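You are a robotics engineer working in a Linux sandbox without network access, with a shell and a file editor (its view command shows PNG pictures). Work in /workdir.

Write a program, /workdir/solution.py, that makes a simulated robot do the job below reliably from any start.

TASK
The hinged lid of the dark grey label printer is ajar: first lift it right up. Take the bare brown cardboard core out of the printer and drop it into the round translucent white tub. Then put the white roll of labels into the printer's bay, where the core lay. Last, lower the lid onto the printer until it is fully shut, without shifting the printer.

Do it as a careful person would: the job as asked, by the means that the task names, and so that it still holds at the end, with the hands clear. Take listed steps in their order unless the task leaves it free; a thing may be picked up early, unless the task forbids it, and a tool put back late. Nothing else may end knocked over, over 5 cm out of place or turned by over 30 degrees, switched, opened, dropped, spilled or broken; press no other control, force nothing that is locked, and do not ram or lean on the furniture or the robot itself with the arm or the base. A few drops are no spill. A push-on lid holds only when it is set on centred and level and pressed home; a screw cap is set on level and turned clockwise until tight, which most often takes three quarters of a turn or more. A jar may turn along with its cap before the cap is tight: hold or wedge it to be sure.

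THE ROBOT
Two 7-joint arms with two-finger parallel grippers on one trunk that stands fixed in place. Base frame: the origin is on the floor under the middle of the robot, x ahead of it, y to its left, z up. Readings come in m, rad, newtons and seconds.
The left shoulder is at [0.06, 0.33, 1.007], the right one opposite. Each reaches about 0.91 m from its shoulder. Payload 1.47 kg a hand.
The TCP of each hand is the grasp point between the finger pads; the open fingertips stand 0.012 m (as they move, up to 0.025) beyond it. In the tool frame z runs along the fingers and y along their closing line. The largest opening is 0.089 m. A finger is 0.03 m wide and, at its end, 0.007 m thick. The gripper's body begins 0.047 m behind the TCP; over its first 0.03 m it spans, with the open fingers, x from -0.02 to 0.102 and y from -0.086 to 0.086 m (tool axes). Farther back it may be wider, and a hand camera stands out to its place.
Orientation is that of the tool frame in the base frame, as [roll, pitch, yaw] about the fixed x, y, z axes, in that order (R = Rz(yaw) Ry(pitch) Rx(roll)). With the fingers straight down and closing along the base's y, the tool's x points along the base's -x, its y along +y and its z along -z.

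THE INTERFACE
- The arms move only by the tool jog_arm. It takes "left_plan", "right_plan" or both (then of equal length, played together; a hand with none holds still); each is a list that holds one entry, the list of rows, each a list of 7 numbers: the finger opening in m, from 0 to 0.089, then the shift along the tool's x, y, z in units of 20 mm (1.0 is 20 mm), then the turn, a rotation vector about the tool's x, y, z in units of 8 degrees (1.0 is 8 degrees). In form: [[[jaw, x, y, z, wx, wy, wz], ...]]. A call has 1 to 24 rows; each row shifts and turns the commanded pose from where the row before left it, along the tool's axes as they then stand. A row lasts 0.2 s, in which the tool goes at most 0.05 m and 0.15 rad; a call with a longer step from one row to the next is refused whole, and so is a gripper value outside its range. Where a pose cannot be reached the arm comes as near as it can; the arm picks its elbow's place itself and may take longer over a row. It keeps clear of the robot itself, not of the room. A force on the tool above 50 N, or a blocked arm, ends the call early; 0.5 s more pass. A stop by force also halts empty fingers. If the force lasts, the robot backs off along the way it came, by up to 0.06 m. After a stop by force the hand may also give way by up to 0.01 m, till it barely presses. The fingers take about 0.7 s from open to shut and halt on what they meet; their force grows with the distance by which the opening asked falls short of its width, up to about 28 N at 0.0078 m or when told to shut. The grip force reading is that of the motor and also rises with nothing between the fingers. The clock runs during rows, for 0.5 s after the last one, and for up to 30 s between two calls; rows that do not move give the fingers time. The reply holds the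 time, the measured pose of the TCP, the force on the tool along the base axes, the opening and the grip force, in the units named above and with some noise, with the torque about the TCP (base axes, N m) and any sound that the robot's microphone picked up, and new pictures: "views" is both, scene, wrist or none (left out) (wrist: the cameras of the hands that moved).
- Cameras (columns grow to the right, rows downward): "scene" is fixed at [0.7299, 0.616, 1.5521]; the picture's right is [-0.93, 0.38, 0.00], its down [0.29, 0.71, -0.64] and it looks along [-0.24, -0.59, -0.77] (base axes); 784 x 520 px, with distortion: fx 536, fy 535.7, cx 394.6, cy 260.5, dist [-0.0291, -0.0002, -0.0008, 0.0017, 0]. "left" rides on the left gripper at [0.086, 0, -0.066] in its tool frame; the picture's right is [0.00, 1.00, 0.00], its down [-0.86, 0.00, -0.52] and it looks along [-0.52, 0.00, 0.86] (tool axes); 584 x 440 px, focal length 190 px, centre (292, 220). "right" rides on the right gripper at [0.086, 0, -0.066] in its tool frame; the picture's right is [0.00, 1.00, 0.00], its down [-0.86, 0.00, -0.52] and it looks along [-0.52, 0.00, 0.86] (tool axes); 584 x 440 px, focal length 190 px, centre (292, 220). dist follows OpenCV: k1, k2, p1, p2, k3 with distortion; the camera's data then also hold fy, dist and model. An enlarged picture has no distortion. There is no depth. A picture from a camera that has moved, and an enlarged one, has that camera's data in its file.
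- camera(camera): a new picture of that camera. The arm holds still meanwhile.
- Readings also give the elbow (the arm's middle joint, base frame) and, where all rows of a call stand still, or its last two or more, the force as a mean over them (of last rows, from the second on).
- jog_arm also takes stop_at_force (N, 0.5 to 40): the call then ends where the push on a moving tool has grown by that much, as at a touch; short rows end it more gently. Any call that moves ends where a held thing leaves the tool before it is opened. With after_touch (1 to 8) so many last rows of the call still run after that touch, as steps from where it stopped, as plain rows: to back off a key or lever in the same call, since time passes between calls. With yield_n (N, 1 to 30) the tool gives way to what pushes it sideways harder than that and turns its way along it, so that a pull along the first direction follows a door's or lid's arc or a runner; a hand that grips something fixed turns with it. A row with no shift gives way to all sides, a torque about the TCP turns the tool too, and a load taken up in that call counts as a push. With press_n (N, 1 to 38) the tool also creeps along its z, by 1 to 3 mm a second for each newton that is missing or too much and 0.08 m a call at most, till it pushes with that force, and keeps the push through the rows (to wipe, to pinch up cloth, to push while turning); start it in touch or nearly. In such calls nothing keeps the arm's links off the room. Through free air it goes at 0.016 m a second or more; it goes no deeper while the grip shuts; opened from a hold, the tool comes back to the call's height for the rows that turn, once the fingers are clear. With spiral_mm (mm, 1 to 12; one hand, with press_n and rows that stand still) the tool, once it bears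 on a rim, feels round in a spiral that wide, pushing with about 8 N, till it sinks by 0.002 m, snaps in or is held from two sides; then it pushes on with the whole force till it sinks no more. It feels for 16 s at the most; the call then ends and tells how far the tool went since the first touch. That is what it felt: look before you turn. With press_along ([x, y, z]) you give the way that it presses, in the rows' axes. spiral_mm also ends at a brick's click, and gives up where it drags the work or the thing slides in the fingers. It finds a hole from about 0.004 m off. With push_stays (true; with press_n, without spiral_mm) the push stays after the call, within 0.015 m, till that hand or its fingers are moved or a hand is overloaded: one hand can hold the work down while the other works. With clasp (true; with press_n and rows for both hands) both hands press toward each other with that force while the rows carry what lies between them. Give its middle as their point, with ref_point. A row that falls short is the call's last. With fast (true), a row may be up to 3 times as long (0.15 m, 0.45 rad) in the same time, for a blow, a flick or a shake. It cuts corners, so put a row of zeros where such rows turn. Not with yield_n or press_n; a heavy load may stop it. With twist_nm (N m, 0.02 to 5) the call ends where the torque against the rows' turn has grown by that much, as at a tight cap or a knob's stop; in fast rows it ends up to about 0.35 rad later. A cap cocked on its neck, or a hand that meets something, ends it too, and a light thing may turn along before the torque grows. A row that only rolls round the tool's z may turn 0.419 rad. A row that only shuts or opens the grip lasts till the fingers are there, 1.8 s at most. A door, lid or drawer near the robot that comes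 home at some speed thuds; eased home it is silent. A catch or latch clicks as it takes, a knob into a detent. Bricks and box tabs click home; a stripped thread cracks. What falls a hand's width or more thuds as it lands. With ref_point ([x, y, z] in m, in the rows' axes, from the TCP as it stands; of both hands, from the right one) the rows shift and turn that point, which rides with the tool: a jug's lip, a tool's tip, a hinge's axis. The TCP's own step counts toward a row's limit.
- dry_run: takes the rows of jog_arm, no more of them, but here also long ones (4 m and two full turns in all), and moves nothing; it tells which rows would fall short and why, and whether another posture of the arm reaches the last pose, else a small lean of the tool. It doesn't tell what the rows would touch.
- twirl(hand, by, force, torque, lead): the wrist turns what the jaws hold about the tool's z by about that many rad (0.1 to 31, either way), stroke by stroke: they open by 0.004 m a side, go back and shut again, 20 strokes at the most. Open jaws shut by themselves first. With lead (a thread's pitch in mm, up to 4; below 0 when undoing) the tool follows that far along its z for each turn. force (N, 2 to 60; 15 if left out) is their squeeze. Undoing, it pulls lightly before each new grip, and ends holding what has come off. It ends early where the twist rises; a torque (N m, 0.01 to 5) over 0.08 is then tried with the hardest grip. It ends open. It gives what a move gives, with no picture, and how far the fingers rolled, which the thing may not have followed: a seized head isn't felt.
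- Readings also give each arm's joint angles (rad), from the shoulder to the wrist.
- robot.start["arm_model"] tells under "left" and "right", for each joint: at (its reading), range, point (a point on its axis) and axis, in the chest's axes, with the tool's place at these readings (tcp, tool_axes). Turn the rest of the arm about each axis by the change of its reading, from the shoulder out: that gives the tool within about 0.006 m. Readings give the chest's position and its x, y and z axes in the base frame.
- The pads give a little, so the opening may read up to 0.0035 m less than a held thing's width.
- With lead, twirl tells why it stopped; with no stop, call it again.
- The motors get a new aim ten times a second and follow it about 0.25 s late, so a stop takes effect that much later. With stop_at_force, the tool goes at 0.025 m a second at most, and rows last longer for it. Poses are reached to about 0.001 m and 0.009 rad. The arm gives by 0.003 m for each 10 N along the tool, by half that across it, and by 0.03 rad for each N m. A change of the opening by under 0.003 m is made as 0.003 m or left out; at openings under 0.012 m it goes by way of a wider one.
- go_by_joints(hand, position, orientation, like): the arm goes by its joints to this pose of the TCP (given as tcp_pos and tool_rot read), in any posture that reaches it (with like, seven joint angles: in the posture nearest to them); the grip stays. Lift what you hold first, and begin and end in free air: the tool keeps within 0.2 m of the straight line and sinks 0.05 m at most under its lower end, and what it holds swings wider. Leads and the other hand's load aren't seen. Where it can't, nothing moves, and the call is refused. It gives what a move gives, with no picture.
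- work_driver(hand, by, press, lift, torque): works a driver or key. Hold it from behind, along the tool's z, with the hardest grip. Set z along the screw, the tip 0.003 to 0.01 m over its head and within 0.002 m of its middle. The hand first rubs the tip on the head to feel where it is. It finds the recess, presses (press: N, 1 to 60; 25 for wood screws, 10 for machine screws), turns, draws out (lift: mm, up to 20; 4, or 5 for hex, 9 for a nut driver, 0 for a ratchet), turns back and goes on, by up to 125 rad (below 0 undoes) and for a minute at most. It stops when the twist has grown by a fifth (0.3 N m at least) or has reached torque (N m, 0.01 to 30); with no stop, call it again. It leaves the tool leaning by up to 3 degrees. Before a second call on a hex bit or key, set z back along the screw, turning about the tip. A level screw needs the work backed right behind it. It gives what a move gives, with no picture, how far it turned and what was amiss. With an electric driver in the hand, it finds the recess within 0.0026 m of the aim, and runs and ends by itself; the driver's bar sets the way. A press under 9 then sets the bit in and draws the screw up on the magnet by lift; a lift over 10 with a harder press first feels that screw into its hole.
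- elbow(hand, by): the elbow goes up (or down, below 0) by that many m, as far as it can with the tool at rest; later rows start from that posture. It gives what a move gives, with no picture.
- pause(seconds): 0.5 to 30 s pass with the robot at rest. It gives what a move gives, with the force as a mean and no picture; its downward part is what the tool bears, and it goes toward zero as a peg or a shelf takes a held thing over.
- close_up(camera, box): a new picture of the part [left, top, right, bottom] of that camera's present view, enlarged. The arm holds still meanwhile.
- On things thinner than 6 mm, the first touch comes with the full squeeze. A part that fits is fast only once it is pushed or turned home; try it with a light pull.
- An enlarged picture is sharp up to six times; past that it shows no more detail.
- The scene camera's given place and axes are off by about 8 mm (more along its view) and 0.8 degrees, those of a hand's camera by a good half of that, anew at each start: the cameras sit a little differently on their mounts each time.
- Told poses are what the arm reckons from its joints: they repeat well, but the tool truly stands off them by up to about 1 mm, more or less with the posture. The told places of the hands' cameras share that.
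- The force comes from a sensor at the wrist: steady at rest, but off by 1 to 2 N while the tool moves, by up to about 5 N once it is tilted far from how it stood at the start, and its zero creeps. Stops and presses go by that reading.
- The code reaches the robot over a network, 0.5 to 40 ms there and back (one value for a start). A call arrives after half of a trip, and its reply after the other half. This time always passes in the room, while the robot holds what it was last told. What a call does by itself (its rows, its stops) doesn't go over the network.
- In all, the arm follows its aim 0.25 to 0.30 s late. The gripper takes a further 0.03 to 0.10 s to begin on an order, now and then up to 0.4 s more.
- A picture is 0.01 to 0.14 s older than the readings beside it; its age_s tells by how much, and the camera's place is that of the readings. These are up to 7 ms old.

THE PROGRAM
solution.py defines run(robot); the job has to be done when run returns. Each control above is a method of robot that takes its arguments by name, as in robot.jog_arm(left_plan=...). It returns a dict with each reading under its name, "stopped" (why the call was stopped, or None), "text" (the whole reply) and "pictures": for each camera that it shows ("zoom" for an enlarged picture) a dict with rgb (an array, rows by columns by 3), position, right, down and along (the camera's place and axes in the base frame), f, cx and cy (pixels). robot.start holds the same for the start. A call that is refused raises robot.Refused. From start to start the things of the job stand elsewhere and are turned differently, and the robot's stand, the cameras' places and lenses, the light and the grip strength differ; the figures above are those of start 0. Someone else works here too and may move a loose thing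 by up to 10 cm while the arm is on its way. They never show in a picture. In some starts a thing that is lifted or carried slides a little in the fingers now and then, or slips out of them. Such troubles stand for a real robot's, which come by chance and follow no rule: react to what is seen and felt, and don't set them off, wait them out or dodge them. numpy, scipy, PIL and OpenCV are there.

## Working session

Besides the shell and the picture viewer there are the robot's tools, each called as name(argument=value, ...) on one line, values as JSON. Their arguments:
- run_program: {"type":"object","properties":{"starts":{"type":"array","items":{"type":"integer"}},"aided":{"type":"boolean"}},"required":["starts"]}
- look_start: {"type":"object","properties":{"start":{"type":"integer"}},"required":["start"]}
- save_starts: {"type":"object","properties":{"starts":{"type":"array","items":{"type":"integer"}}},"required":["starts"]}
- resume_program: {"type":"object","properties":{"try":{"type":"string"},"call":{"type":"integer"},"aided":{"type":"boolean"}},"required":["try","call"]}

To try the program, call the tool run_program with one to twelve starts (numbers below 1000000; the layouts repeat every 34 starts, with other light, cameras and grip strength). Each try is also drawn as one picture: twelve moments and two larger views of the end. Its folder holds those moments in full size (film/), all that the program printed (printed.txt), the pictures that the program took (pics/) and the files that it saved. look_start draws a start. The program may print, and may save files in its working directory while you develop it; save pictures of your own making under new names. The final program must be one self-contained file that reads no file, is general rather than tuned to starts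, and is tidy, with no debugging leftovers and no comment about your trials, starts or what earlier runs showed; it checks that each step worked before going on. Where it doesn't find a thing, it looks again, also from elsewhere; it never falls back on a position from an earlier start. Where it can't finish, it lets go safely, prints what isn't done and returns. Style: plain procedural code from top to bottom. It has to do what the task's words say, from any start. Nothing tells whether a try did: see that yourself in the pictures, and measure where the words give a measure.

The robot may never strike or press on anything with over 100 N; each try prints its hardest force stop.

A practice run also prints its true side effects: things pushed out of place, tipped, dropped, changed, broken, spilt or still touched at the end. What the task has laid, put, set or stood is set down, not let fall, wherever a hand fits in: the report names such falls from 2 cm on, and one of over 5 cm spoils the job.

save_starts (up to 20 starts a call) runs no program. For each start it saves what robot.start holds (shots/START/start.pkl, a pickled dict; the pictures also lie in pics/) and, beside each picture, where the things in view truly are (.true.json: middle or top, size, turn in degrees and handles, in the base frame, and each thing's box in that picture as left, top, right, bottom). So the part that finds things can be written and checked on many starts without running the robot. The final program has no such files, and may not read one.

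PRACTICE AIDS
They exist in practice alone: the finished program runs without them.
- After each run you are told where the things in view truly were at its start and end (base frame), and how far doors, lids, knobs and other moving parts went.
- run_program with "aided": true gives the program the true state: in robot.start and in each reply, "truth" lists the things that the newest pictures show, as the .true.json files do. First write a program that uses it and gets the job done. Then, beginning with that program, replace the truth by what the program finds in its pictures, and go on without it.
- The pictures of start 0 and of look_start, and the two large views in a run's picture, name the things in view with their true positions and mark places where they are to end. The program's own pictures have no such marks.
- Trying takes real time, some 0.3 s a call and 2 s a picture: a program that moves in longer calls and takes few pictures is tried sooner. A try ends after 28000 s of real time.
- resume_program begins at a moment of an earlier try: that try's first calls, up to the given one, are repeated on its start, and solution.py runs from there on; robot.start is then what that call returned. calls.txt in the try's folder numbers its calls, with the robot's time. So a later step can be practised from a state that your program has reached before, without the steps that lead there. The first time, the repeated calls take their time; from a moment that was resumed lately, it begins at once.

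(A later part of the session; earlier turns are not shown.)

run_program(starts=[1,7,8,9,10,11,12,13])

```text
start 1: the program ran to its end; ended at 208 s after 119 calls; force stops 0; side effects: none; picture: runs/011_start1/film.png
truly, at the start (base frame, m): printer lid middle [0.652, 0.013, 0.848], turned to 24.6 degrees (shut 0.0, open 105.0); bare label core middle [0.646, 0.019, 0.777], turned -135.0 degrees; weighing tub middle [0.498, -0.082, 0.788], turned 30.0 degrees; thin used label roll middle [0.694, 0.254, 0.766], turned -33.0 degrees; printer's roll bay top [0.646, 0.019, 0.77], turned -135.0 degrees; print key middle [0.571, 0.052, 0.826], slid to -0.0 (shut 0.0, open 0.002); label printer middle [0.622, 0.043, 0.787], turned -135.0 degrees
truly, at the end (base frame, m): printer lid middle [0.647, 0.017, 0.828], turned to -0.0 degrees (shut 0.0, open 105.0); bare label core middle [0.496, -0.082, 0.761], turned -130.0 degrees; weighing tub middle [0.498, -0.082, 0.788], turned 30.0 degrees; thin used label roll middle [0.646, 0.018, 0.786], turned 45.0 degrees; rubber stamp middle [0.354, -0.58, 0.839], turned -135.0 degrees; print key middle [0.571, 0.052, 0.826], slid to -0.0 (shut 0.0, open 0.002); ink pad middle [0.424, -0.686, 0.808], turned -135.0 degrees; label printer middle [0.622, 0.043, 0.787], turned -135.0 degrees
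truly, parts that move: printer lid turns from 0 (shut) to 105 (open) degrees: 24.6 at the start, -0 to 105 on the way, -0 at the end; print key slides from 0 (shut) to 2 (open) mm: -0 at the start, -0 to -0 on the way, -0 at the end; tare key slides from 0 (shut) to 2 (open) mm: -0 at the start, -0 to -0 on the way, -0 at the end; on/off key slides from 0 (shut) to 2 (open) mm: -0 at the start, -0 to -0 on the way, -0 at the end
load_roll: the roll is not in the fingers
Done.

start 7: the program ran to its end; ended at 188 s after 102 calls; force stops 0; side effects: none; picture: runs/011_start7/film.png
truly, at the start (base frame, m): printer lid middle [0.616, -0.022, 0.848], turned to 24.6 degrees (shut 0.0, open 105.0); bare label core middle [0.611, -0.017, 0.777], turned -135.0 degrees; weighing tub middle [0.39, -0.02, 0.788], turned -132.0 degrees; thin used label roll middle [0.723, 0.345, 0.766], turned 153.0 degrees; printer's roll bay top [0.611, -0.017, 0.77], turned -135.0 degrees; print key middle [0.535, 0.016, 0.826], slid to -0.0 (shut 0.0, open 0.002); label printer middle [0.586, 0.008, 0.787], turned -135.0 degrees
truly, at the end (base frame, m): printer lid middle [0.612, -0.018, 0.828], turned to -0.0 degrees (shut 0.0, open 105.0); bare label core middle [0.389, -0.02, 0.761], turned -112.0 degrees; weighing tub middle [0.39, -0.02, 0.788], turned -132.0 degrees; thin used label roll middle [0.611, -0.018, 0.786], turned -135.0 degrees; printer's roll bay top [0.611, -0.017, 0.77], turned -135.0 degrees; print key middle [0.535, 0.016, 0.826], slid to -0.0 (shut 0.0, open 0.002); rubber stamp middle [0.318, -0.615, 0.839], turned -135.0 degrees
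truly, parts that move: printer lid turns from 0 (shut) to 105 (open) degrees: 24.6 at the start, -0 to 105 on the way, -0 at the end; print key slides from 0 (shut) to 2 (open) mm: -0 at the start, -0 to -0 on the way, -0 at the end; tare key slides from 0 (shut) to 2 (open) mm: -0 at the start, -0 to -0 on the way, -0 at the end; on/off key slides from 0 (shut) to 2 (open) mm: -0 at the start, -0 to -0 on the way, -0 at the end; right box flap turns from 90 (shut) to -12 (open) degrees: -12 at the start, -12 to -12 on the way, -12 at the end; front box flap turns from 90 (shut) to -12 (open) degrees: -12 at the start, -12 to -12 on the way, -12 at the end
Done.

start 8: the program ran to its end; ended at 202 s after 112 calls; force stops 0; side effects: none; picture: runs/011_start8/film.png
truly, at the start (base frame, m): printer lid middle [0.687, -0.022, 0.848], turned to 24.6 degrees (shut 0.0, open 105.0); bare label core middle [0.682, -0.017, 0.777], turned -135.0 degrees; weighing tub middle [0.473, -0.083, 0.788], turned 169.0 degrees; thin used label roll middle [0.645, 0.157, 0.766], turned -61.0 degrees; printer's roll bay top [0.682, -0.017, 0.77], turned -135.0 degrees; print key middle [0.606, 0.016, 0.826], slid to -0.0 (shut 0.0, open 0.002); label printer middle [0.657, 0.008, 0.787], turned -135.0 degrees
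truly, at the end (base frame, m): printer lid middle [0.683, -0.018, 0.828], turned to -0.0 degrees (shut 0.0, open 105.0); bare label core middle [0.47, -0.081, 0.761], turned -129.0 degrees; weighing tub middle [0.473, -0.083, 0.788], turned 169.0 degrees; thin used label roll middle [0.682, -0.016, 0.786], turned 45.0 degrees; rubber stamp middle [0.389, -0.615, 0.839], turned -135.0 degrees; ink pad middle [0.46, -0.721, 0.808], turned -135.0 degrees; print key middle [0.606, 0.016, 0.826], slid to -0.0 (shut 0.0, open 0.002)
truly, parts that move: printer lid turns from 0 (shut) to 105 (open) degrees: 24.6 at the start, -0 to 105 on the way, -0 at the end; print key slides from 0 (shut) to 2 (open) mm: -0 at the start, -0 to -0 on the way, -0 at the end; tare key slides from 0 (shut) to 2 (open) mm: -0 at the start, -0 to -0 on the way, -0 at the end; on/off key slides from 0 (shut) to 2 (open) mm: -0 at the start, -0 to -0 on the way, -0 at the end
Done.

start 9: the program ran to its end; ended at 200 s after 114 calls; force stops 0; side effects: none; picture: runs/011_start9/film.png
truly, at the start (base frame, m): printer lid middle [0.652, 0.013, 0.848], turned to 24.6 degrees (shut 0.0, open 105.0); bare label core middle [0.646, 0.019, 0.777], turned -135.0 degrees; weighing tub middle [0.474, -0.04, 0.788], turned 136.0 degrees; thin used label roll middle [0.766, 0.113, 0.766], turned -64.0 degrees; printer's roll bay top [0.646, 0.019, 0.77], turned -135.0 degrees; print key middle [0.571, 0.052, 0.826], slid to -0.0 (shut 0.0, open 0.002)
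truly, at the end (base frame, m): printer lid middle [0.647, 0.017, 0.828], turned to -0.0 degrees (shut 0.0, open 105.0); bare label core middle [0.469, -0.035, 0.762], turned -129.0 degrees; weighing tub middle [0.474, -0.04, 0.788], turned 136.0 degrees; thin used label roll middle [0.648, 0.018, 0.786], turned 45.0 degrees; rubber stamp middle [0.354, -0.58, 0.839], turned -135.0 degrees; print key middle [0.571, 0.052, 0.826], slid to -0.0 (shut 0.0, open 0.002); ink pad middle [0.424, -0.686, 0.808], turned -135.0 degrees; label printer middle [0.622, 0.043, 0.787], turned -135.0 degrees
truly, parts that move: printer lid turns from 0 (shut) to 105 (open) degrees: 24.6 at the start, -0 to 105 on the way, -0 at the end; print key slides from 0 (shut) to 2 (open) mm: -0 at the start, -0 to -0 on the way, -0 at the end; tare key slides from 0 (shut) to 2 (open) mm: -0 at the start, -0 to -0 on the way, -0 at the end; on/off key slides from 0 (shut) to 2 (open) mm: -0 at the start, -0 to -0 on the way, -0 at the end
drop_core: the core is not in the fingers
Done.

start 10: the program ran to its end; ended at 193 s after 112 calls; force stops 0; side effects: none; picture: runs/011_start10/film.png
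truly, at the start (base frame, m): printer lid middle [0.652, 0.013, 0.848], turned to 24.6 degrees (shut 0.0, open 105.0); bare label core middle [0.646, 0.019, 0.777], turned -135.0 degrees; weighing tub middle [0.561, -0.152, 0.788], turned -45.0 degrees; thin used label roll middle [0.674, 0.326, 0.766], turned 125.0 degrees; printer's roll bay top [0.646, 0.019, 0.77], turned -135.0 degrees; print key middle [0.571, 0.052, 0.826], slid to -0.0 (shut 0.0, open 0.002); label printer middle [0.622, 0.043, 0.787], turned -135.0 degrees
truly, at the end (base frame, m): printer lid middle [0.647, 0.017, 0.828], turned to -0.0 degrees (shut 0.0, open 105.0); bare label core middle [0.559, -0.15, 0.761], turned -151.0 degrees; weighing tub middle [0.561, -0.152, 0.788], turned -45.0 degrees; thin used label roll middle [0.645, 0.019, 0.786], turned -135.0 degrees; rubber stamp middle [0.354, -0.58, 0.839], turned -135.0 degrees; print key middle [0.571, 0.052, 0.826], slid to -0.0 (shut 0.0, open 0.002); ink pad middle [0.424, -0.686, 0.808], turned -135.0 degrees; label printer middle [0.622, 0.043, 0.787], turned -135.0 degrees
truly, parts that move: printer lid turns from 0 (shut) to 105 (open) degrees: 24.6 at the start, -0 to 105 on the way, -0 at the end; print key slides from 0 (shut) to 2 (open) mm: -0 at the start, -0 to -0 on the way, -0 at the end; tare key slides from 0 (shut) to 2 (open) mm: -0 at the start, -0 to -0 on the way, -0 at the end; on/off key slides from 0 (shut) to 2 (open) mm: -0 at the start, -0 to -0 on the way, -0 at the end
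Done.

start 11: the program ran to its end; ended at 218 s after 122 calls; force stops 0; side effects: none; picture: runs/011_start11/film.png
truly, at the start (base frame, m): printer lid middle [0.652, 0.013, 0.848], turned to 24.6 degrees (shut 0.0, open 105.0); bare label core middle [0.646, 0.018, 0.777], turned -135.0 degrees; weighing tub middle [0.537, -0.148, 0.788], turned 136.0 degrees; thin used label roll middle [0.691, 0.24, 0.766], turned 93.0 degrees; printer's roll bay top [0.646, 0.018, 0.77], turned -135.0 degrees; print key middle [0.571, 0.052, 0.826], slid to -0.0 (shut 0.0, open 0.002); label printer middle [0.622, 0.043, 0.787], turned -135.0 degrees
truly, at the end (base frame, m): printer lid middle [0.647, 0.017, 0.828], turned to -0.0 degrees (shut 0.0, open 105.0); bare label core middle [0.535, -0.147, 0.761], turned -149.0 degrees; weighing tub middle [0.537, -0.148, 0.788], turned 136.0 degrees; thin used label roll middle [0.647, 0.017, 0.786], turned -135.0 degrees; rubber stamp middle [0.354, -0.58, 0.839], turned -135.0 degrees; print key middle [0.571, 0.051, 0.826], slid to -0.0 (shut 0.0, open 0.002); ink pad middle [0.424, -0.686, 0.808], turned -135.0 degrees; label printer middle [0.622, 0.043, 0.787], turned -135.0 degrees
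truly, parts that move: printer lid turns from 0 (shut) to 105 (open) degrees: 24.6 at the start, -0 to 105 on the way, -0 at the end; print key slides from 0 (shut) to 2 (open) mm: -0 at the start, -0 to -0 on the way, -0 at the end; tare key slides from 0 (shut) to 2 (open) mm: -0 at the start, -0 to -0 on the way, -0 at the end; on/off key slides from 0 (shut) to 2 (open) mm: -0 at the start, -0 to -0 on the way, -0 at the end
drop_core: the core is not in the fingers
Done.

start 12: the program ran to its end; ended at 183 s after 104 calls; force stops 0; side effects: none; picture: runs/011_start12/film.png
truly, at the start (base frame, m): printer lid middle [0.652, 0.013, 0.848], turned to 24.6 degrees (shut 0.0, open 105.0); bare label core middle [0.646, 0.019, 0.777], turned -135.0 degrees; weighing tub middle [0.533, -0.078, 0.788], turned 35.0 degrees; thin used label roll middle [0.776, 0.117, 0.766], turned -104.0 degrees; printer's roll bay top [0.646, 0.019, 0.77], turned -135.0 degrees; print key middle [0.571, 0.052, 0.826], slid to -0.0 (shut 0.0, open 0.002); label printer middle [0.622, 0.043, 0.787], turned -135.0 degrees
truly, at the end (base frame, m): printer lid middle [0.647, 0.017, 0.828], turned to -0.0 degrees (shut 0.0, open 105.0); bare label core middle [0.531, -0.077, 0.761], turned -131.0 degrees; weighing tub middle [0.533, -0.078, 0.788], turned 35.0 degrees; thin used label roll middle [0.646, 0.017, 0.786], turned 45.0 degrees; rubber stamp middle [0.354, -0.58, 0.839], turned -135.0 degrees; print key middle [0.571, 0.052, 0.826], slid to -0.0 (shut 0.0, open 0.002); ink pad middle [0.424, -0.686, 0.808], turned -135.0 degrees; label printer middle [0.622, 0.043, 0.787], turned -135.0 degrees
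truly, parts that move: printer lid turns from 0 (shut) to 105 (open) degrees: 24.6 at the start, -0 to 105 on the way, -0 at the end; print key slides from 0 (shut) to 2 (open) mm: -0 at the start, -0 to -0 on the way, -0 at the end; tare key slides from 0 (shut) to 2 (open) mm: -0 at the start, -0 to -0 on the way, -0 at the end; on/off key slides from 0 (shut) to 2 (open) mm: -0 at the start, -0 to -0 on the way, -0 at the end
Done.

start 13: the program ran to its end; ended at 183 s after 104 calls; force stops 0; side effects: none; picture: runs/011_start13/film.png
truly, at the start (base frame, m): printer lid middle [0.616, -0.022, 0.848], turned to 24.6 degrees (shut 0.0, open 105.0); bare label core middle [0.611, -0.017, 0.777], turned -135.0 degrees; weighing tub middle [0.385, -0.071, 0.788], turned -122.0 degrees; thin used label roll middle [0.612, 0.234, 0.766], turned 121.0 degrees; printer's roll bay top [0.611, -0.017, 0.77], turned -135.0 degrees; print key middle [0.535, 0.016, 0.826], slid to -0.0 (shut 0.0, open 0.002); label printer middle [0.586, 0.008, 0.787], turned -135.0 degrees
truly, at the end (base frame, m): printer lid middle [0.612, -0.018, 0.828], turned to -0.0 degrees (shut 0.0, open 105.0); bare label core middle [0.384, -0.07, 0.761], turned -129.0 degrees; weighing tub middle [0.385, -0.071, 0.788], turned -122.0 degrees; thin used label roll middle [0.612, -0.017, 0.786], turned 46.0 degrees; printer's roll bay top [0.611, -0.017, 0.77], turned -135.0 degrees; print key middle [0.535, 0.016, 0.826], slid to -0.0 (shut 0.0, open 0.002); rubber stamp middle [0.318, -0.615, 0.839], turned -135.0 degrees
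truly, parts that move: printer lid turns from 0 (shut) to 105 (open) degrees: 24.6 at the start, -0 to 105 on the way, -0 at the end; print key slides from 0 (shut) to 2 (open) mm: -0 at the start, -0 to -0 on the way, -0 at the end; tare key slides from 0 (shut) to 2 (open) mm: -0 at the start, -0 to -0 on the way, -0 at the end; on/off key slides from 0 (shut) to 2 (open) mm: -0 at the start, -0 to -0 on the way, -0 at the end
Done.
```

```bash
cd /workdir && ls && cat build.sh && wc -l src/*.py && cat src/1_head.py src/2_shapes.py src/3_vision.py src/4_search.py
```

```text
build.sh
debug.py
dev.py
lg.sh
lib0.py
meas.py
mont.py
pics
pk.py
runs
shots
solution.py
src
start0
summ.py
t1.py
t2.py
t3.py
t4.py
t5.py
v
vis0.py
#!/bin/bash
# build.sh [final] : joins src/ into solution.py
cd /workdir
if [ "$1" = final ]; then cat src/*.py | grep -v '# DEBUG$' > solution.py; else cat src/*.py debug.py $1 > solution.py; fi
python3 -c "import solution" && wc -l solution.py
   85 src/1_head.py
   37 src/2_shapes.py
  119 src/3_vision.py
   91 src/4_search.py
  134 src/5_plan.py
  130 src/6_move.py
  118 src/7_look.py
  262 src/8_steps.py
  976 total
"""Change the label roll of a printer: lid up, core into the tub, roll into the bay, lid shut.

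Poses are 4 x 4 matrices in the base frame; lengths are in m, angles in degrees.
Things are found by laying the outlines of their known shapes onto the pictures.
"""
import itertools
from types import SimpleNamespace

import cv2
import numpy as np
from numpy.linalg import inv, norm
from scipy.ndimage import map_coordinates
from scipy.spatial.transform import Rotation

X, Y, UP = np.eye(3)


class Trouble(Exception):
    """A step did not work out."""


# ---------------------------------------------------------------- geometry

def unit(vector):
    return np.asarray(vector, float) / norm(vector)


def bearing(vector):
    return np.degrees(np.arctan2(vector[1], vector[0]))


def wrap(angle):
    return (angle + 180) % 360 - 180


def pose(position=(0, 0, 0), turn=(0, 0, 0)):
    """The pose with this position and rotation vector."""
    matrix = np.eye(4)
    matrix[:3, :3] = Rotation.from_rotvec(turn, degrees=True).as_matrix()
    matrix[:3, 3] = position
    return matrix


def frame(position, y, z):
    """The pose with this z axis and its y axis as near as can be to y."""
    z = unit(z)
    y = unit(y - z * np.dot(y, z))
    matrix = np.eye(4)
    matrix[:3] = np.column_stack([np.cross(y, z), y, z, position])
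    return matrix


def turn_of(matrix):
    return Rotation.from_matrix(matrix[:3, :3]).as_rotvec(degrees=True)


def apart(one, other):
    """The distance and the angle between two poses."""
    return norm(one[:3, 3] - other[:3, 3]), norm(turn_of(inv(one) @ other))


def moved(matrix, shift=(0, 0, 0), turn=(0, 0, 0)):
    """The pose shifted, and turned about its own origin, along the base's axes."""
    return pose(matrix[:3, 3] + shift, turn) @ pose(-matrix[:3, 3]) @ matrix


def apply(matrix, points):
    return np.asarray(points, float) @ matrix[:3, :3].T + matrix[:3, 3]


def grid(xs, ys, zs):
    return np.stack(np.meshgrid(xs, ys, zs), -1).reshape(-1, 3).astype(float)


def ring(radius, z, x=0.0, y=0.0, count=48):
    angles = np.arange(count) * 2 * np.pi / count
    return np.column_stack([x + radius * np.cos(angles), y + radius * np.sin(angles), np.full(count, z)])


def slab(xs, ys, zs, radius):
    """The corner points of a box whose upright edges are rounded."""
    corners = grid([xs[0] + radius, xs[1] - radius], [ys[0] + radius, ys[1] - radius], zs)
    return np.vstack([ring(radius, z, x, y, 16) for x, y, z in corners])


# ---------------------------------------------------------------- shapes
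# A shape is a list of convex parts: (the colour by which it stands out, its corner points).

# The printer's origin is on the table under the middle of its bay; x runs along the hinge, y to the front.
BAY_FLOOR = 0.020
BAY_HALF = np.array([0.050, 0.045])
PRINTER_TOP = 0.075
HINGE = np.array([0.0, -0.051, 0.074])
KEY = np.array([-0.030, 0.077, 0.077])
LID_OPEN = 105.0
PRINTER = [
    ("green", np.vstack([ring(0.009, z, *KEY[:2]) for z in (PRINTER_TOP, 0.0775)])),
    ("white", grid([-0.034, 0.034], [0.0995, 0.121], 0.039)),
    ("slate", np.vstack([grid([-0.056, 0.056], [-0.050, 0.050], [0.021, 0.0713]),
                         slab([-0.056, 0.056], [0.047, 0.099], [0.021, 0.0715], 0.011),
                         slab([-0.052, 0.052], [0.051, 0.095], PRINTER_TOP, 0.007)])),
]
LID = [("slate", slab([-0.055, 0.055], [0.001, 0.0965], [0.001, 0.008], 0.009))]

# The core and the roll have their origin in the middle and z along their axis; the tub's is under its foot.
LENGTH = 0.052
RADIUS = {"core": 0.0075, "roll": 0.016, "tub": 0.0568}
TUB_FOOT, TUB_HEIGHT = 0.0455, 0.075
SHAPE = {
    "core": [("brown", np.vstack([ring(RADIUS["core"], z) for z in (-LENGTH / 2, LENGTH / 2)]))],
    "roll": [("white", np.vstack([ring(RADIUS["roll"], z) for z in (-LENGTH / 2, LENGTH / 2)]))],
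    "tub": [("white", np.vstack([ring(TUB_FOOT, 0.0), ring(RADIUS["tub"], TUB_HEIGHT)]))],
}

# In the tool's frame: the hand camera as drawn, and the open fingers, each a plate with its pad.
WIDE = 0.089
CAMERA = frame([0.0865, 0.0, -0.066], [-0.856, 0.0, -0.517], [-0.517, 0.0, 0.856])
FINGER = np.vstack([slab([-0.016, 0.016], [-0.030, 0.012], [0.0459, 0.0509], 0.005),
                    slab([-0.015, 0.015], [-0.030, 0.011], [0.0444, 0.0459], 0.004)])[:, [0, 2, 1]]
FINGERS = [("dark", FINGER), ("dark", FINGER * [1, -1, 1])]


# ---------------------------------------------------------------- outlines in pictures

def white_balance(rgb):
    """The gains that make the bright surfaces of a picture grey."""
    pixels = rgb.reshape(-1, 3).astype(float)
    pixels = pixels[pixels.max(1) < 250]
    bright = pixels[pixels.sum(1) >= np.percentile(pixels.sum(1), 70)]
    return np.median(bright.mean(1, keepdims=True) / (bright + 0.01), axis=0)


def make_view(picture, camera, gains):
    """A picture with its camera's pose and a map of each colour."""
    rgb = cv2.GaussianBlur((picture["rgb"] * gains / 255).astype(np.float32), (0, 0), 0.7)
    red, green, blue = rgb.transpose(2, 0, 1)
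    return {"pose": camera, "f": picture["f"], "centre": np.array([picture["cx"], picture["cy"]]) - 0.5,
            "bend": picture.get("dist", [0.0])[0], "size": np.array(red.shape[::-1]),
            "white": 1.5 * rgb.min(2) - 0.5 * rgb.max(2), "dark": -rgb.mean(2),
            "green": 1.5 * (green - np.maximum(red, blue)), "slate": 2.5 * blue - 2.0 * red,
            "brown": 1.5 * (red - blue)}


def depth(view, points):
    return (points - view["pose"][:3, 3]) @ view["pose"][:3, 2]


def project(view, points):
    local = apply(inv(view["pose"]), points)
    flat = local[..., :2] / np.maximum(local[..., 2:], 0.001)
    flat *= 1 + view["bend"] * np.minimum((flat ** 2).sum(-1, keepdims=True), 2)
    return flat * view["f"] + view["centre"]


def back_project(view, pixel, heights):
    """The points at these heights that show at a pixel."""
    flat = (pixel - view["centre"]) / view["f"]
    ray = view["pose"][:3, :3] @ [*(flat / (1 + view["bend"] * (flat @ flat))), 1.0]
    return view["pose"][:3, 3] + np.outer((np.asarray(heights) - view["pose"][2, 3]) / ray[2], ray)


def sample(image, pixels):
    return map_coordinates(image, [pixels[..., 1], pixels[..., 0]], order=1, mode="nearest")


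def outline(view, corners, count=64):
    """Points in space evenly along the outline of a convex part, and their outward normals in the picture."""
    pixels = project(view, corners)
    hull = cv2.convexHull(pixels.astype(np.float32), returnPoints=False)[:, 0]
    hull = np.append(hull, hull[0])
    sides = np.diff(pixels[hull], axis=0)
    lengths = norm(sides, axis=1) + 1e-9
    starts = np.cumsum(lengths) - lengths
    spots = (np.arange(count) + 0.5) / count * lengths.sum()
    side = np.searchsorted(starts, spots) - 1
    share = ((spots - starts[side]) / lengths[side])[:, None]
    points = corners[hull[side]] * (1 - share) + corners[hull[side + 1]] * share
    return points, (sides[:, ::-1] * [1, -1] / lengths[:, None])[side]


def contrast(views, shape, place, shifts, gap):
    """For each shift of the shape: how well it stands out along its outline, up to 1."""
    scores = []
    for view, (colour, corners) in itertools.product(views, shape):
        points, normals = outline(view, apply(place, corners), 32)
        across = normals * max(1.0, gap * view["f"] / max(depth(view, points).mean(), 0.02))
        pixels = project(view, points + shifts[:, None])
        step = sample(view[colour], pixels - across) - sample(view[colour], pixels + across)
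        scores.append(np.tanh(step / 0.25).mean(1))
    return np.mean(scores, axis=0)


def nearest_edges(view, colour, points, normals, reach):
    """How many pixels out from each outline point the colour falls off, and how clearly (0 to 1)."""
    steps = np.arange(-reach - 1, reach + 1.01, 0.25)
    profile = sample(view[colour], project(view, points)[:, None] + normals[:, None] * steps[:, None])
    fall, steps = profile[:, :-8] - profile[:, 8:], steps[4:-4]
    best = np.argmax(fall * (1 - 0.5 * (steps / reach) ** 2), axis=1)
    return steps[best], np.clip(fall[np.arange(len(best)), best] / 0.06 - 0.4, 0, 1)


def fit(views, shape, guess, spread, finest=0.0012, usable=None):
    """Draw a shape onto the edges in the pictures: its pose, and the share of its outline that lies on edges.

    spread tells how far the guess may be off: along x, y, z and about them.
    usable picks the outline points that count, by their place in the shape.
    """
    spread, change = np.asarray(spread, float), np.zeros(6)
    for reach in np.maximum([0.006, 0.004, 0.003, 0.002, 0.0, 0.0], finest):
        place = moved(guess, *(change * spread).reshape(2, 3))
        nudges = [moved(place, *step.reshape(2, 3)) @ inv(place) for step in np.diag(spread) * 0.01]
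        slopes, offsets, weights = [], [], []
        for view, (colour, corners) in itertools.product(views, shape):
            points, normals = outline(view, apply(place, corners))
            span = max(2.0, reach * view["f"] / max(depth(view, points).mean(), 0.02))
            offset, weight = nearest_edges(view, colour, points, normals, span)
            flow = np.array([project(view, apply(nudge, points)) for nudge in nudges]) - project(view, points)
            keep = usable(apply(inv(place), points)) if usable else slice(None)
            slopes.append((flow * normals).sum(2).T[keep] * 100 * 3 / span)
            offsets.append(offset[keep] * 3 / span)
            weights.append(weight[keep])
        slopes, offsets, weights = map(np.concatenate, (slopes, offsets, weights))
        step, trust = np.zeros(6), weights
        for _ in range(6):
            weighted = slopes.T * trust
            step = np.linalg.solve(weighted @ slopes + np.eye(6), weighted @ offsets - change)
            trust = weights / (1 + (offsets - slopes @ step) ** 2) ** 2
        change += step
    return moved(guess, *(change * spread).reshape(2, 3)), np.mean(weights * (abs(offsets - slopes @ step) < 2))


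def fit_camera(view):
    """Where a hand's camera truly sits in the tool's frame, from a view of the open fingers."""
    steps = np.arange(-0.014, 0.0141, 0.002)
    shifts = grid(steps, steps, steps)
    guess = pose(shifts[np.argmax(contrast([view], FINGERS, np.eye(4), shifts, 0.0015))])
    fingers, share = fit([view], FINGERS, guess, [0.01] * 3 + [0.3] * 3, 0.001,
                         usable=lambda points: points[:, 2] > 0.6 * points[:, 0] - 0.010)
    return inv(fingers) @ CAMERA if share > 0.8 else None


# ---------------------------------------------------------------- searching the pictures

WORK_AREA = 0.5


def peaks(image, count, radius):
    """The [column, row] of the highest positive local peaks of a map."""
    size = 2 * radius + 1
    rows, columns = np.nonzero((image >= cv2.dilate(image, np.ones((size, size), np.uint8))) & (image > 0.03))
    order = np.argsort(-image[rows, columns])[:count]
    return np.column_stack([columns, rows])[order]


def search_printer(views, heights):
    """The printer's pose or None: it is tried round each green spot, at each turn and height."""
    trials = []
    for pixel in peaks(cv2.blur(views[0]["green"], (5, 5)), 5, 15):
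        keys = back_project(views[0], pixel, heights + KEY[2])
        middle = keys[len(keys) // 2]
        for yaw in range(0, 360, 6):
            place = pose(middle, UP * yaw) @ pose(-KEY)
            scores = contrast(views, PRINTER, place, keys - middle, 0.004)
            trials.append((scores.max(), moved(place, keys[scores.argmax()] - middle)))
    trials.sort(key=lambda trial: -trial[0])
    fits = [fit(views, PRINTER, guess, [0.02, 0.02, 0.02, 0, 0, 5]) for _, guess in trials[:3]]
    printer, share = max(fits, key=lambda result: result[1], default=(None, 0))
    return printer if share > 0.5 else None


def search_lid(views, printer):
    """The angle at which the lid stands."""
    angles = np.arange(0.0, LID_OPEN + 3)
    scores = [contrast(views, LID, printer @ pose(HINGE, X * angle), np.zeros((1, 3)), 0.002) for angle in angles]
    return angles[np.argmax(scores)]


def support(printer, point):
    """How high over the table the surface under a point is."""
    x, y, _ = apply(inv(printer), point)
    if abs(x) < BAY_HALF[0] and abs(y) < BAY_HALF[1]:
        return BAY_FLOOR
    return PRINTER_TOP if abs(x) < 0.056 and 0 < y < 0.099 else 0.0


def in_sight(view, points):
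    pixels = project(view, points)
    return ((pixels > 0) & (pixels < view["size"])).all(-1) & (depth(view, points) > 0.03)


def likely_spots(view, name, printer):
    """Where, on the table or on the printer, a view shows patches like the core or the roll in colour and size."""
    steps = np.arange(-WORK_AREA, WORK_AREA, 0.003)
    points = apply(printer, grid(steps, steps, RADIUS[name])).reshape(len(steps), -1, 3)
    pixels = project(view, points)
    plan = sample(view[SHAPE[name][0][0]], pixels)
    size = 2 * int(RADIUS[name] * 0.55 / 0.003) + 1
    solid = cv2.blur(cv2.erode(plan, np.ones((size, size), np.uint8)), (3, 3))
    patches = (solid - cv2.blur(plan, (3 * size + 12,) * 2)) * in_sight(view, points)
    levels = np.array([0.0, BAY_FLOOR, PRINTER_TOP])
    return [point for column, row in peaks(patches, 12, size + 3)
            for level, point in zip(levels, back_project(view, pixels[row, column], points[0, 0, 2] + levels))
            if support(printer, point) == level]


def best_places(view, shape, groups, step, turn_spread):
    """Try a shape round each group of poses and fit the most promising: (score, pose), the best first."""
    steps = np.arange(-6, 7) * step
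    shifts = grid(steps, steps, 0)
    trials, found = [], []
    for places in groups:
        scores = np.array([contrast([view], shape, place, shifts, 0.003) for place in places])
        turn, shift = np.unravel_index(scores.argmax(), scores.shape)
        trials.append((scores.max(), moved(places[turn], shifts[shift])))
    for _, guess in sorted(trials, key=lambda trial: -trial[0])[:6]:
        place, share = fit([view], shape, guess, [0.01, 0.01, 0.0003, 0, 0, turn_spread], 0.0016)
        if all(apart(place, other)[0] > 0.01 for _, other in found):
            found.append((share * contrast([view], shape, place, np.zeros((1, 3)), 0.003)[0], place))
    return sorted(found, key=lambda result: -result[0])


def search_thing(view, name, printer):
    """The poses at which the core, the roll or the tub seems to be, with their scores, the best first."""
    if name == "tub":
        steps = np.arange(-WORK_AREA, WORK_AREA, 0.06)
        spots = printer[:3, 3] + grid(steps, steps, 0)
        return best_places(view, SHAPE[name], [[pose(spot)] for spot in spots[in_sight(view, spots)]], 0.005, 0)
    axes = ring(1, 0, count=24)[:12]
    groups = [[frame(spot, UP, axis) for axis in axes] for spot in likely_spots(view, name, printer)]
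    return best_places(view, SHAPE[name], groups, 0.003, 10)
```

```bash
cd /workdir && cat src/5_plan.py src/6_move.py
```

```text
# ---------------------------------------------------------------- poses of the hand

HANDS = ("left", "right")
REACH = 0.640
HOVER = 0.06
LEANS = (0, 4, -4, 8, -8, 12, -12, 20, -20, 28, -28, 36, -36)
BODY = np.vstack([grid(np.linspace(-0.020, 0.102, 13), np.linspace(-0.045, 0.045, 10), [-0.047, -0.060]),
                  grid(np.linspace(-0.055, 0.105, 12), np.linspace(-0.055, 0.055, 8), np.linspace(-0.2, -0.075, 9))])


def fingertip(jaw):
    """How far beyond the TCP the fingertips stand at an opening."""
    return np.sqrt(0.055 ** 2 - (jaw / 2 - 0.009) ** 2) - 0.030


def hand_points(jaw):
    """Points on the fingers, their links and the gripper's body, in the tool's frame."""
    heights = np.arange(0, 0.076, 0.002)
    backs = np.interp(heights, [0, 0.007, 0.043, 0.055, 0.060], [0.0065, 0.013, 0.016, 0.029, 0.050]) + jaw / 2
    finger = np.vstack([grid([-0.016, 0, 0.016], np.linspace(jaw / 2, min(back, 0.086), 3), fingertip(jaw) - height)
                        for height, back in zip(heights, backs)])
    return np.vstack([finger, finger * [1, -1, 1], BODY])


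def hand_pose(point, yaw, lean, spot=(0, 0, 0)):
    """Fingers down with this spot of the tool at a point: the camera's side faces yaw and the wrist leans that way."""
    return pose(point, UP * yaw) @ pose(turn=X * 180) @ pose(turn=-Y * lean) @ inv(pose(spot))


def yaw_and_lean(tool):
    side = np.cross(UP, tool[:3, 1])
    return np.array([bearing(side), bearing([-tool[2, 2], -tool[:3, 2] @ side])])


def tool_pose(job):
    matrix = pose(job.state[f"{job.hand}_tcp_pos"])
    matrix[:3, :3] = Rotation.from_euler("xyz", job.state[f"{job.hand}_tool_rot"]).as_matrix()
    return matrix


def arm_line(job, hand, tool):
    """The vector from the shoulder to the wrist."""
    return apply(tool, [0, 0, -0.247]) - job.shoulders[hand]


def wrist_turn(job, hand, tool):
    """How far the last joint has to be turned for a pose, anticlockwise from above."""
    return wrap(yaw_and_lean(tool)[0] - bearing(arm_line(job, hand, tool)))


def last_joint(job, hand):
    return -job.senses[hand] * np.degrees(job.state[f"{hand}_joint angles"][6])


def strain(job, hand, tool):
    """How awkward a pose is for an arm; infinite if it is out of reach."""
    line = tool[:3, :3].T @ arm_line(job, hand, tool)
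    stretch = np.hypot(norm(line[:2]) - 0.076, line[2])
    if stretch > REACH:
        return np.inf
    turn = wrist_turn(job, hand, tool)
    return (max(0, stretch - 0.6) * 20 + abs(yaw_and_lean(tool)[1]) / 30
            + max(0, abs(turn) - 160) / 20 + abs(turn - last_joint(job, hand)) / 300)


def box_gap(points, low, high):
    return np.maximum(low - points, points - high).max(1)


def room(job, points):
    """The least distance from any of the points to the table, the printer, its lid and the tub."""
    local = apply(inv(job.printer), points)
    body = box_gap(local, [-0.056, -0.052, 0], [0.056, 0.099, PRINTER_TOP - 0.001])
    bay = box_gap(local, [*-BAY_HALF, BAY_FLOOR], [*BAY_HALF, 1])
    gaps = [local[:, 2], np.maximum(body, -bay), box_gap(local, [-0.034, 0.099, 0], [0.034, 0.121, 0.04]),
            box_gap(local - KEY, -0.009, [0.009, 0.009, 0.001]),
            box_gap(apply(inv(pose(HINGE, X * job.lid)), local), [-0.056, 0, 0], [0.056, 0.107, 0.009])]
    if "tub" in job.places:
        x, y, z = (points - job.places["tub"][:3, 3]).T
        wall = np.interp(z, [0, TUB_HEIGHT], [TUB_FOOT, RADIUS["tub"]])
        gaps.append(np.maximum(abs(np.hypot(x, y) - wall) - 0.001, z - TUB_HEIGHT))
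    return np.min(gaps)


def entry_cost(job, hand, tool, jaw, play):
    """How awkward and how tight it is to come straight down to a pose; infinite if it cannot be done."""
    cost = max(strain(job, hand, moved(tool, UP * rise)) for rise in (0, HOVER))
    if cost == np.inf:
        return cost
    points = apply(tool, hand_points(jaw))
    gap = min(play, *(room(job, points + UP * rise) for rise in (0, HOVER / 2, HOVER)))
    return cost + 0.015 / (gap + 0.002) if gap > -0.001 else np.inf


def cheapest(options):
    return min(options, key=lambda option: option.cost)


def best_grip(job, hand, name, place):
    """The easiest way to hold the core or the roll: by its ends if that can be done, else across."""
    options = []
    for quarter, lean, play in itertools.product(range(4), LEANS, (0.003, 0.012)):
        by_ends = quarter % 2 == 1
        width = LENGTH if by_ends else 2 * RADIUS[name]
        past_axis = 0.5 * RADIUS[name] - 0.004 * by_ends
        tool = hand_pose(place[:3, 3], bearing(place[:3, 2]) + 90 * quarter, lean, [0, 0, fingertip(width) - past_axis])
        cost = entry_cost(job, hand, tool, width + 2 * play, play) + 3 * (not by_ends)
        options.append(SimpleNamespace(cost=cost, tool=tool, width=width, jaw=width + 2 * play))
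    return cheapest(options)


def best_drop(job, hand, spot, width):
    """The easiest way to let go of the core, which is at this spot of the tool, low inside the tub."""
    options = []
    for yaw, lean, height in itertools.product(range(0, 360, 20), LEANS, (0.045, 0.06, 0.08)):
        tool = hand_pose(job.places["tub"][:3, 3] + UP * height, yaw, lean, spot)
        options.append(SimpleNamespace(cost=entry_cost(job, hand, tool, width + 0.012, 0.01) + 40 * height, tool=tool))
    return cheapest(options)


def at_lid(job, angle, radius, lean, side):
    """The pose that puts a corner of the shut fingers (side 1: the front one) on a circle round the hinge."""
    point = apply(job.printer @ pose(HINGE, X * angle), Y * radius)
    return hand_pose(point, bearing(job.printer[:3, 1]), lean, [side * 0.015, 0, 0.025])


def lifting_pose(job, angle):
    return at_lid(job, angle, np.interp(angle - job.lid, [-8, 2, 35], [0.098, 0.094, 0.088]), 35, -1)


def lowering_pose(job, angle):
    return at_lid(job, angle, np.interp(angle, [95, 124], [0.089, 0.105]), np.interp(angle, [30, 120], [5, 40]), 1)


# ---------------------------------------------------------------- moving

def give_up_held(job):
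    held, job.held = job.held, None
    job.places[held.name] = tool_pose(job) @ held.place
    return held


def send(job, rows, **options):
    """Run rows of shifts and turns, and see that what was held still is."""
    job.state = job.robot.jog_arm(**{f"{job.hand}_plan": [[[job.jaw, *row] for row in rows]]}, **options)
    job.latched = job.latched or "click" in str(job.state.get("heard"))
    note(job, len(rows), options)  # DEBUG
    if job.held and abs(job.state[f"{job.hand}_gripper_width"] - job.held.width) > 0.0025:
        raise Trouble(f"the {give_up_held(job).name} is not in the fingers")


def set_jaw(job, jaw):
    job.jaw = float(jaw)
    send(job, [[0.0] * 6] * 3)


def follow(job, way, step=0.03, touch=None):
    """Move through poses in rows no longer than step. With touch (N), stop at such a push and tell if it came."""
    poses = [tool_pose(job)]
    for target in way:
        start = poses[-1]
        distance, angle = apart(start, target)
        count = int(max(distance / step, angle / 7.5)) + 1
        shift, turn = target[:3, 3] - start[:3, 3], turn_of(target @ inv(start))
        poses += [moved(start, shift * share, turn * share) for share in np.arange(1, count + 1) / count]
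    for first in range(1, len(poses), 23):
        part = [tool_pose(job), *poses[first:first + 23]]
        if np.any(np.array(apart(part[0], part[1])) > [0.049, 8.5]):
            part.insert(1, poses[first - 1])
        steps = [inv(one) @ other for one, other in zip(part, part[1:] + part[-1:])][:24]
        rows = [np.append(row[:3, 3] / 0.02, turn_of(row) / 8).tolist() for row in steps]
        send(job, rows, **({"stop_at_force": touch} if touch else {}))
        if job.state["stopped"] and touch:
            return True
        if job.state["stopped"]:
            raise Trouble(job.state["stopped"])
        if np.any(np.array(apart(tool_pose(job), part[-1])) > [0.015, 5]):
            raise Trouble(f"the {job.hand} arm fell short")
    return False


def sweep(job, start, end):
    """Poses from one to another, turning the way round that the last joint allows."""
    joint, goal = last_joint(job, job.hand), wrist_turn(job, job.hand, end)
    if abs(goal) > 174 and goal * joint < 0:
        goal -= 360 * np.sign(goal)
    swing = wrap(bearing(arm_line(job, job.hand, end)) - bearing(arm_line(job, job.hand, start)))
    change = yaw_and_lean(end) - yaw_and_lean(start)
    change[0] += 360 * round((goal - joint + swing - change[0]) / 360)
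    count = int(max(apart(start, end)[0] / 0.018, norm(change) / 6)) + 2
    return [hand_pose(start[:3, 3] + share * (end - start)[:3, 3], *(yaw_and_lean(start) + share * change))
            for share in np.linspace(0, 1, count)]


def within_reach(job, tool):
    """The pose, drawn toward the shoulder as far as it has to be."""
    inward = -0.003 * unit(arm_line(job, job.hand, tool) * [1, 1, 0])
    while strain(job, job.hand, tool) == np.inf:
        tool = moved(tool, inward)
    return tool


def travel(job, target, jaw):
    """Go up, across and down to a pose, no higher than it takes to pass everything."""
    start = tool_pose(job)
    points = np.vstack([hand_points(job.jaw), hand_points(jaw)])
    if job.held:
        points = np.vstack([points, apply(job.held.place, SHAPE[job.held.name][0][1])])
    for height in job.printer[2, 3] + np.arange(0.08, 0.3, 0.015):
        ends = [moved(end, UP * max(0, height - end[2, 3])) for end in (start, target)]
        way = [within_reach(job, tool) for tool in sweep(job, *ends)]
        if all(room(job, apply(tool, points)) > 0.018 for tool in way):
            break
    if jaw != job.jaw and apart(start, way[0])[0] > 0.002:
        follow(job, way[:1], 0.02)
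    job.jaw = float(jaw)
    follow(job, way + [target], 0.02)


def calibrate_camera(job):
    """Measure how the hand's camera sits. As the wrist rolls, only the fingers stay dark in every picture."""
    joint, pictures = last_joint(job, job.hand), []
    for stop in range(4):
        if stop:
            send(job, [[0.0] * 5 + [float(np.sign(joint) * min(18, (170 + abs(joint)) / 12) / 8)]] * 4 + [[0.0] * 6])
        pictures.append(job.robot.close_up(camera=job.hand, box=[132, 170, 452, 411])["pictures"]["zoom"])
    brightest = dict(pictures[0], rgb=np.max([picture["rgb"] for picture in pictures], axis=0))
    mount = fit_camera(make_view(brightest, CAMERA, 1.0))
    if mount is None:
        raise Trouble(f"the {job.hand} camera does not show the fingers clearly")
    job.mounts[job.hand] = mount


def beside_shoulder(job, ahead, inward):
    """A high pose in front of the arm's own shoulder, with the wrist turned as it is now."""
    shoulder = job.shoulders[job.hand]
    offset = np.array([ahead, -np.sign(shoulder[1]) * inward, 0.07])
    return hand_pose(shoulder + offset, np.clip(last_joint(job, job.hand), -150, 150) + bearing(offset), 0)


def use_hand(job, hand):
    """Put the other arm out of the way and bring this one over the table, elbow up."""
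    if hand != job.hand:
        if job.hand in job.mounts:
            rise_clear(job)
        travel(job, beside_shoulder(job, 0.32, -0.06), WIDE)
        job.hand = hand
    elif hand in job.mounts:
        return
    if hand not in job.mounts:
        calibrate_camera(job)
    ready = within_reach(job, hand_pose(apply(job.printer, [0, 0.1, 0.28]), bearing(job.printer[:3, 1]), 10))
    swing, turn = np.radians([bearing(arm_line(job, hand, ready)), -wrist_turn(job, hand, ready)]) * job.senses[hand]
    job.state = job.robot.go_by_joints(hand=hand, position=ready[:3, 3].tolist(),
                                       orientation=Rotation.from_matrix(ready[:3, :3]).as_euler("xyz").tolist(),
                                       like=[float(swing), 0.4, 0, 1.5, 0, 1.2, float(np.clip(turn, -3, 3))])
    note(job, 0, "joints")  # DEBUG


def rise_clear(job):
    tool = tool_pose(job)
    travel(job, within_reach(job, moved(tool, UP * max(0, job.printer[2, 3] + 0.25 - tool[2, 3]))), job.jaw)
```

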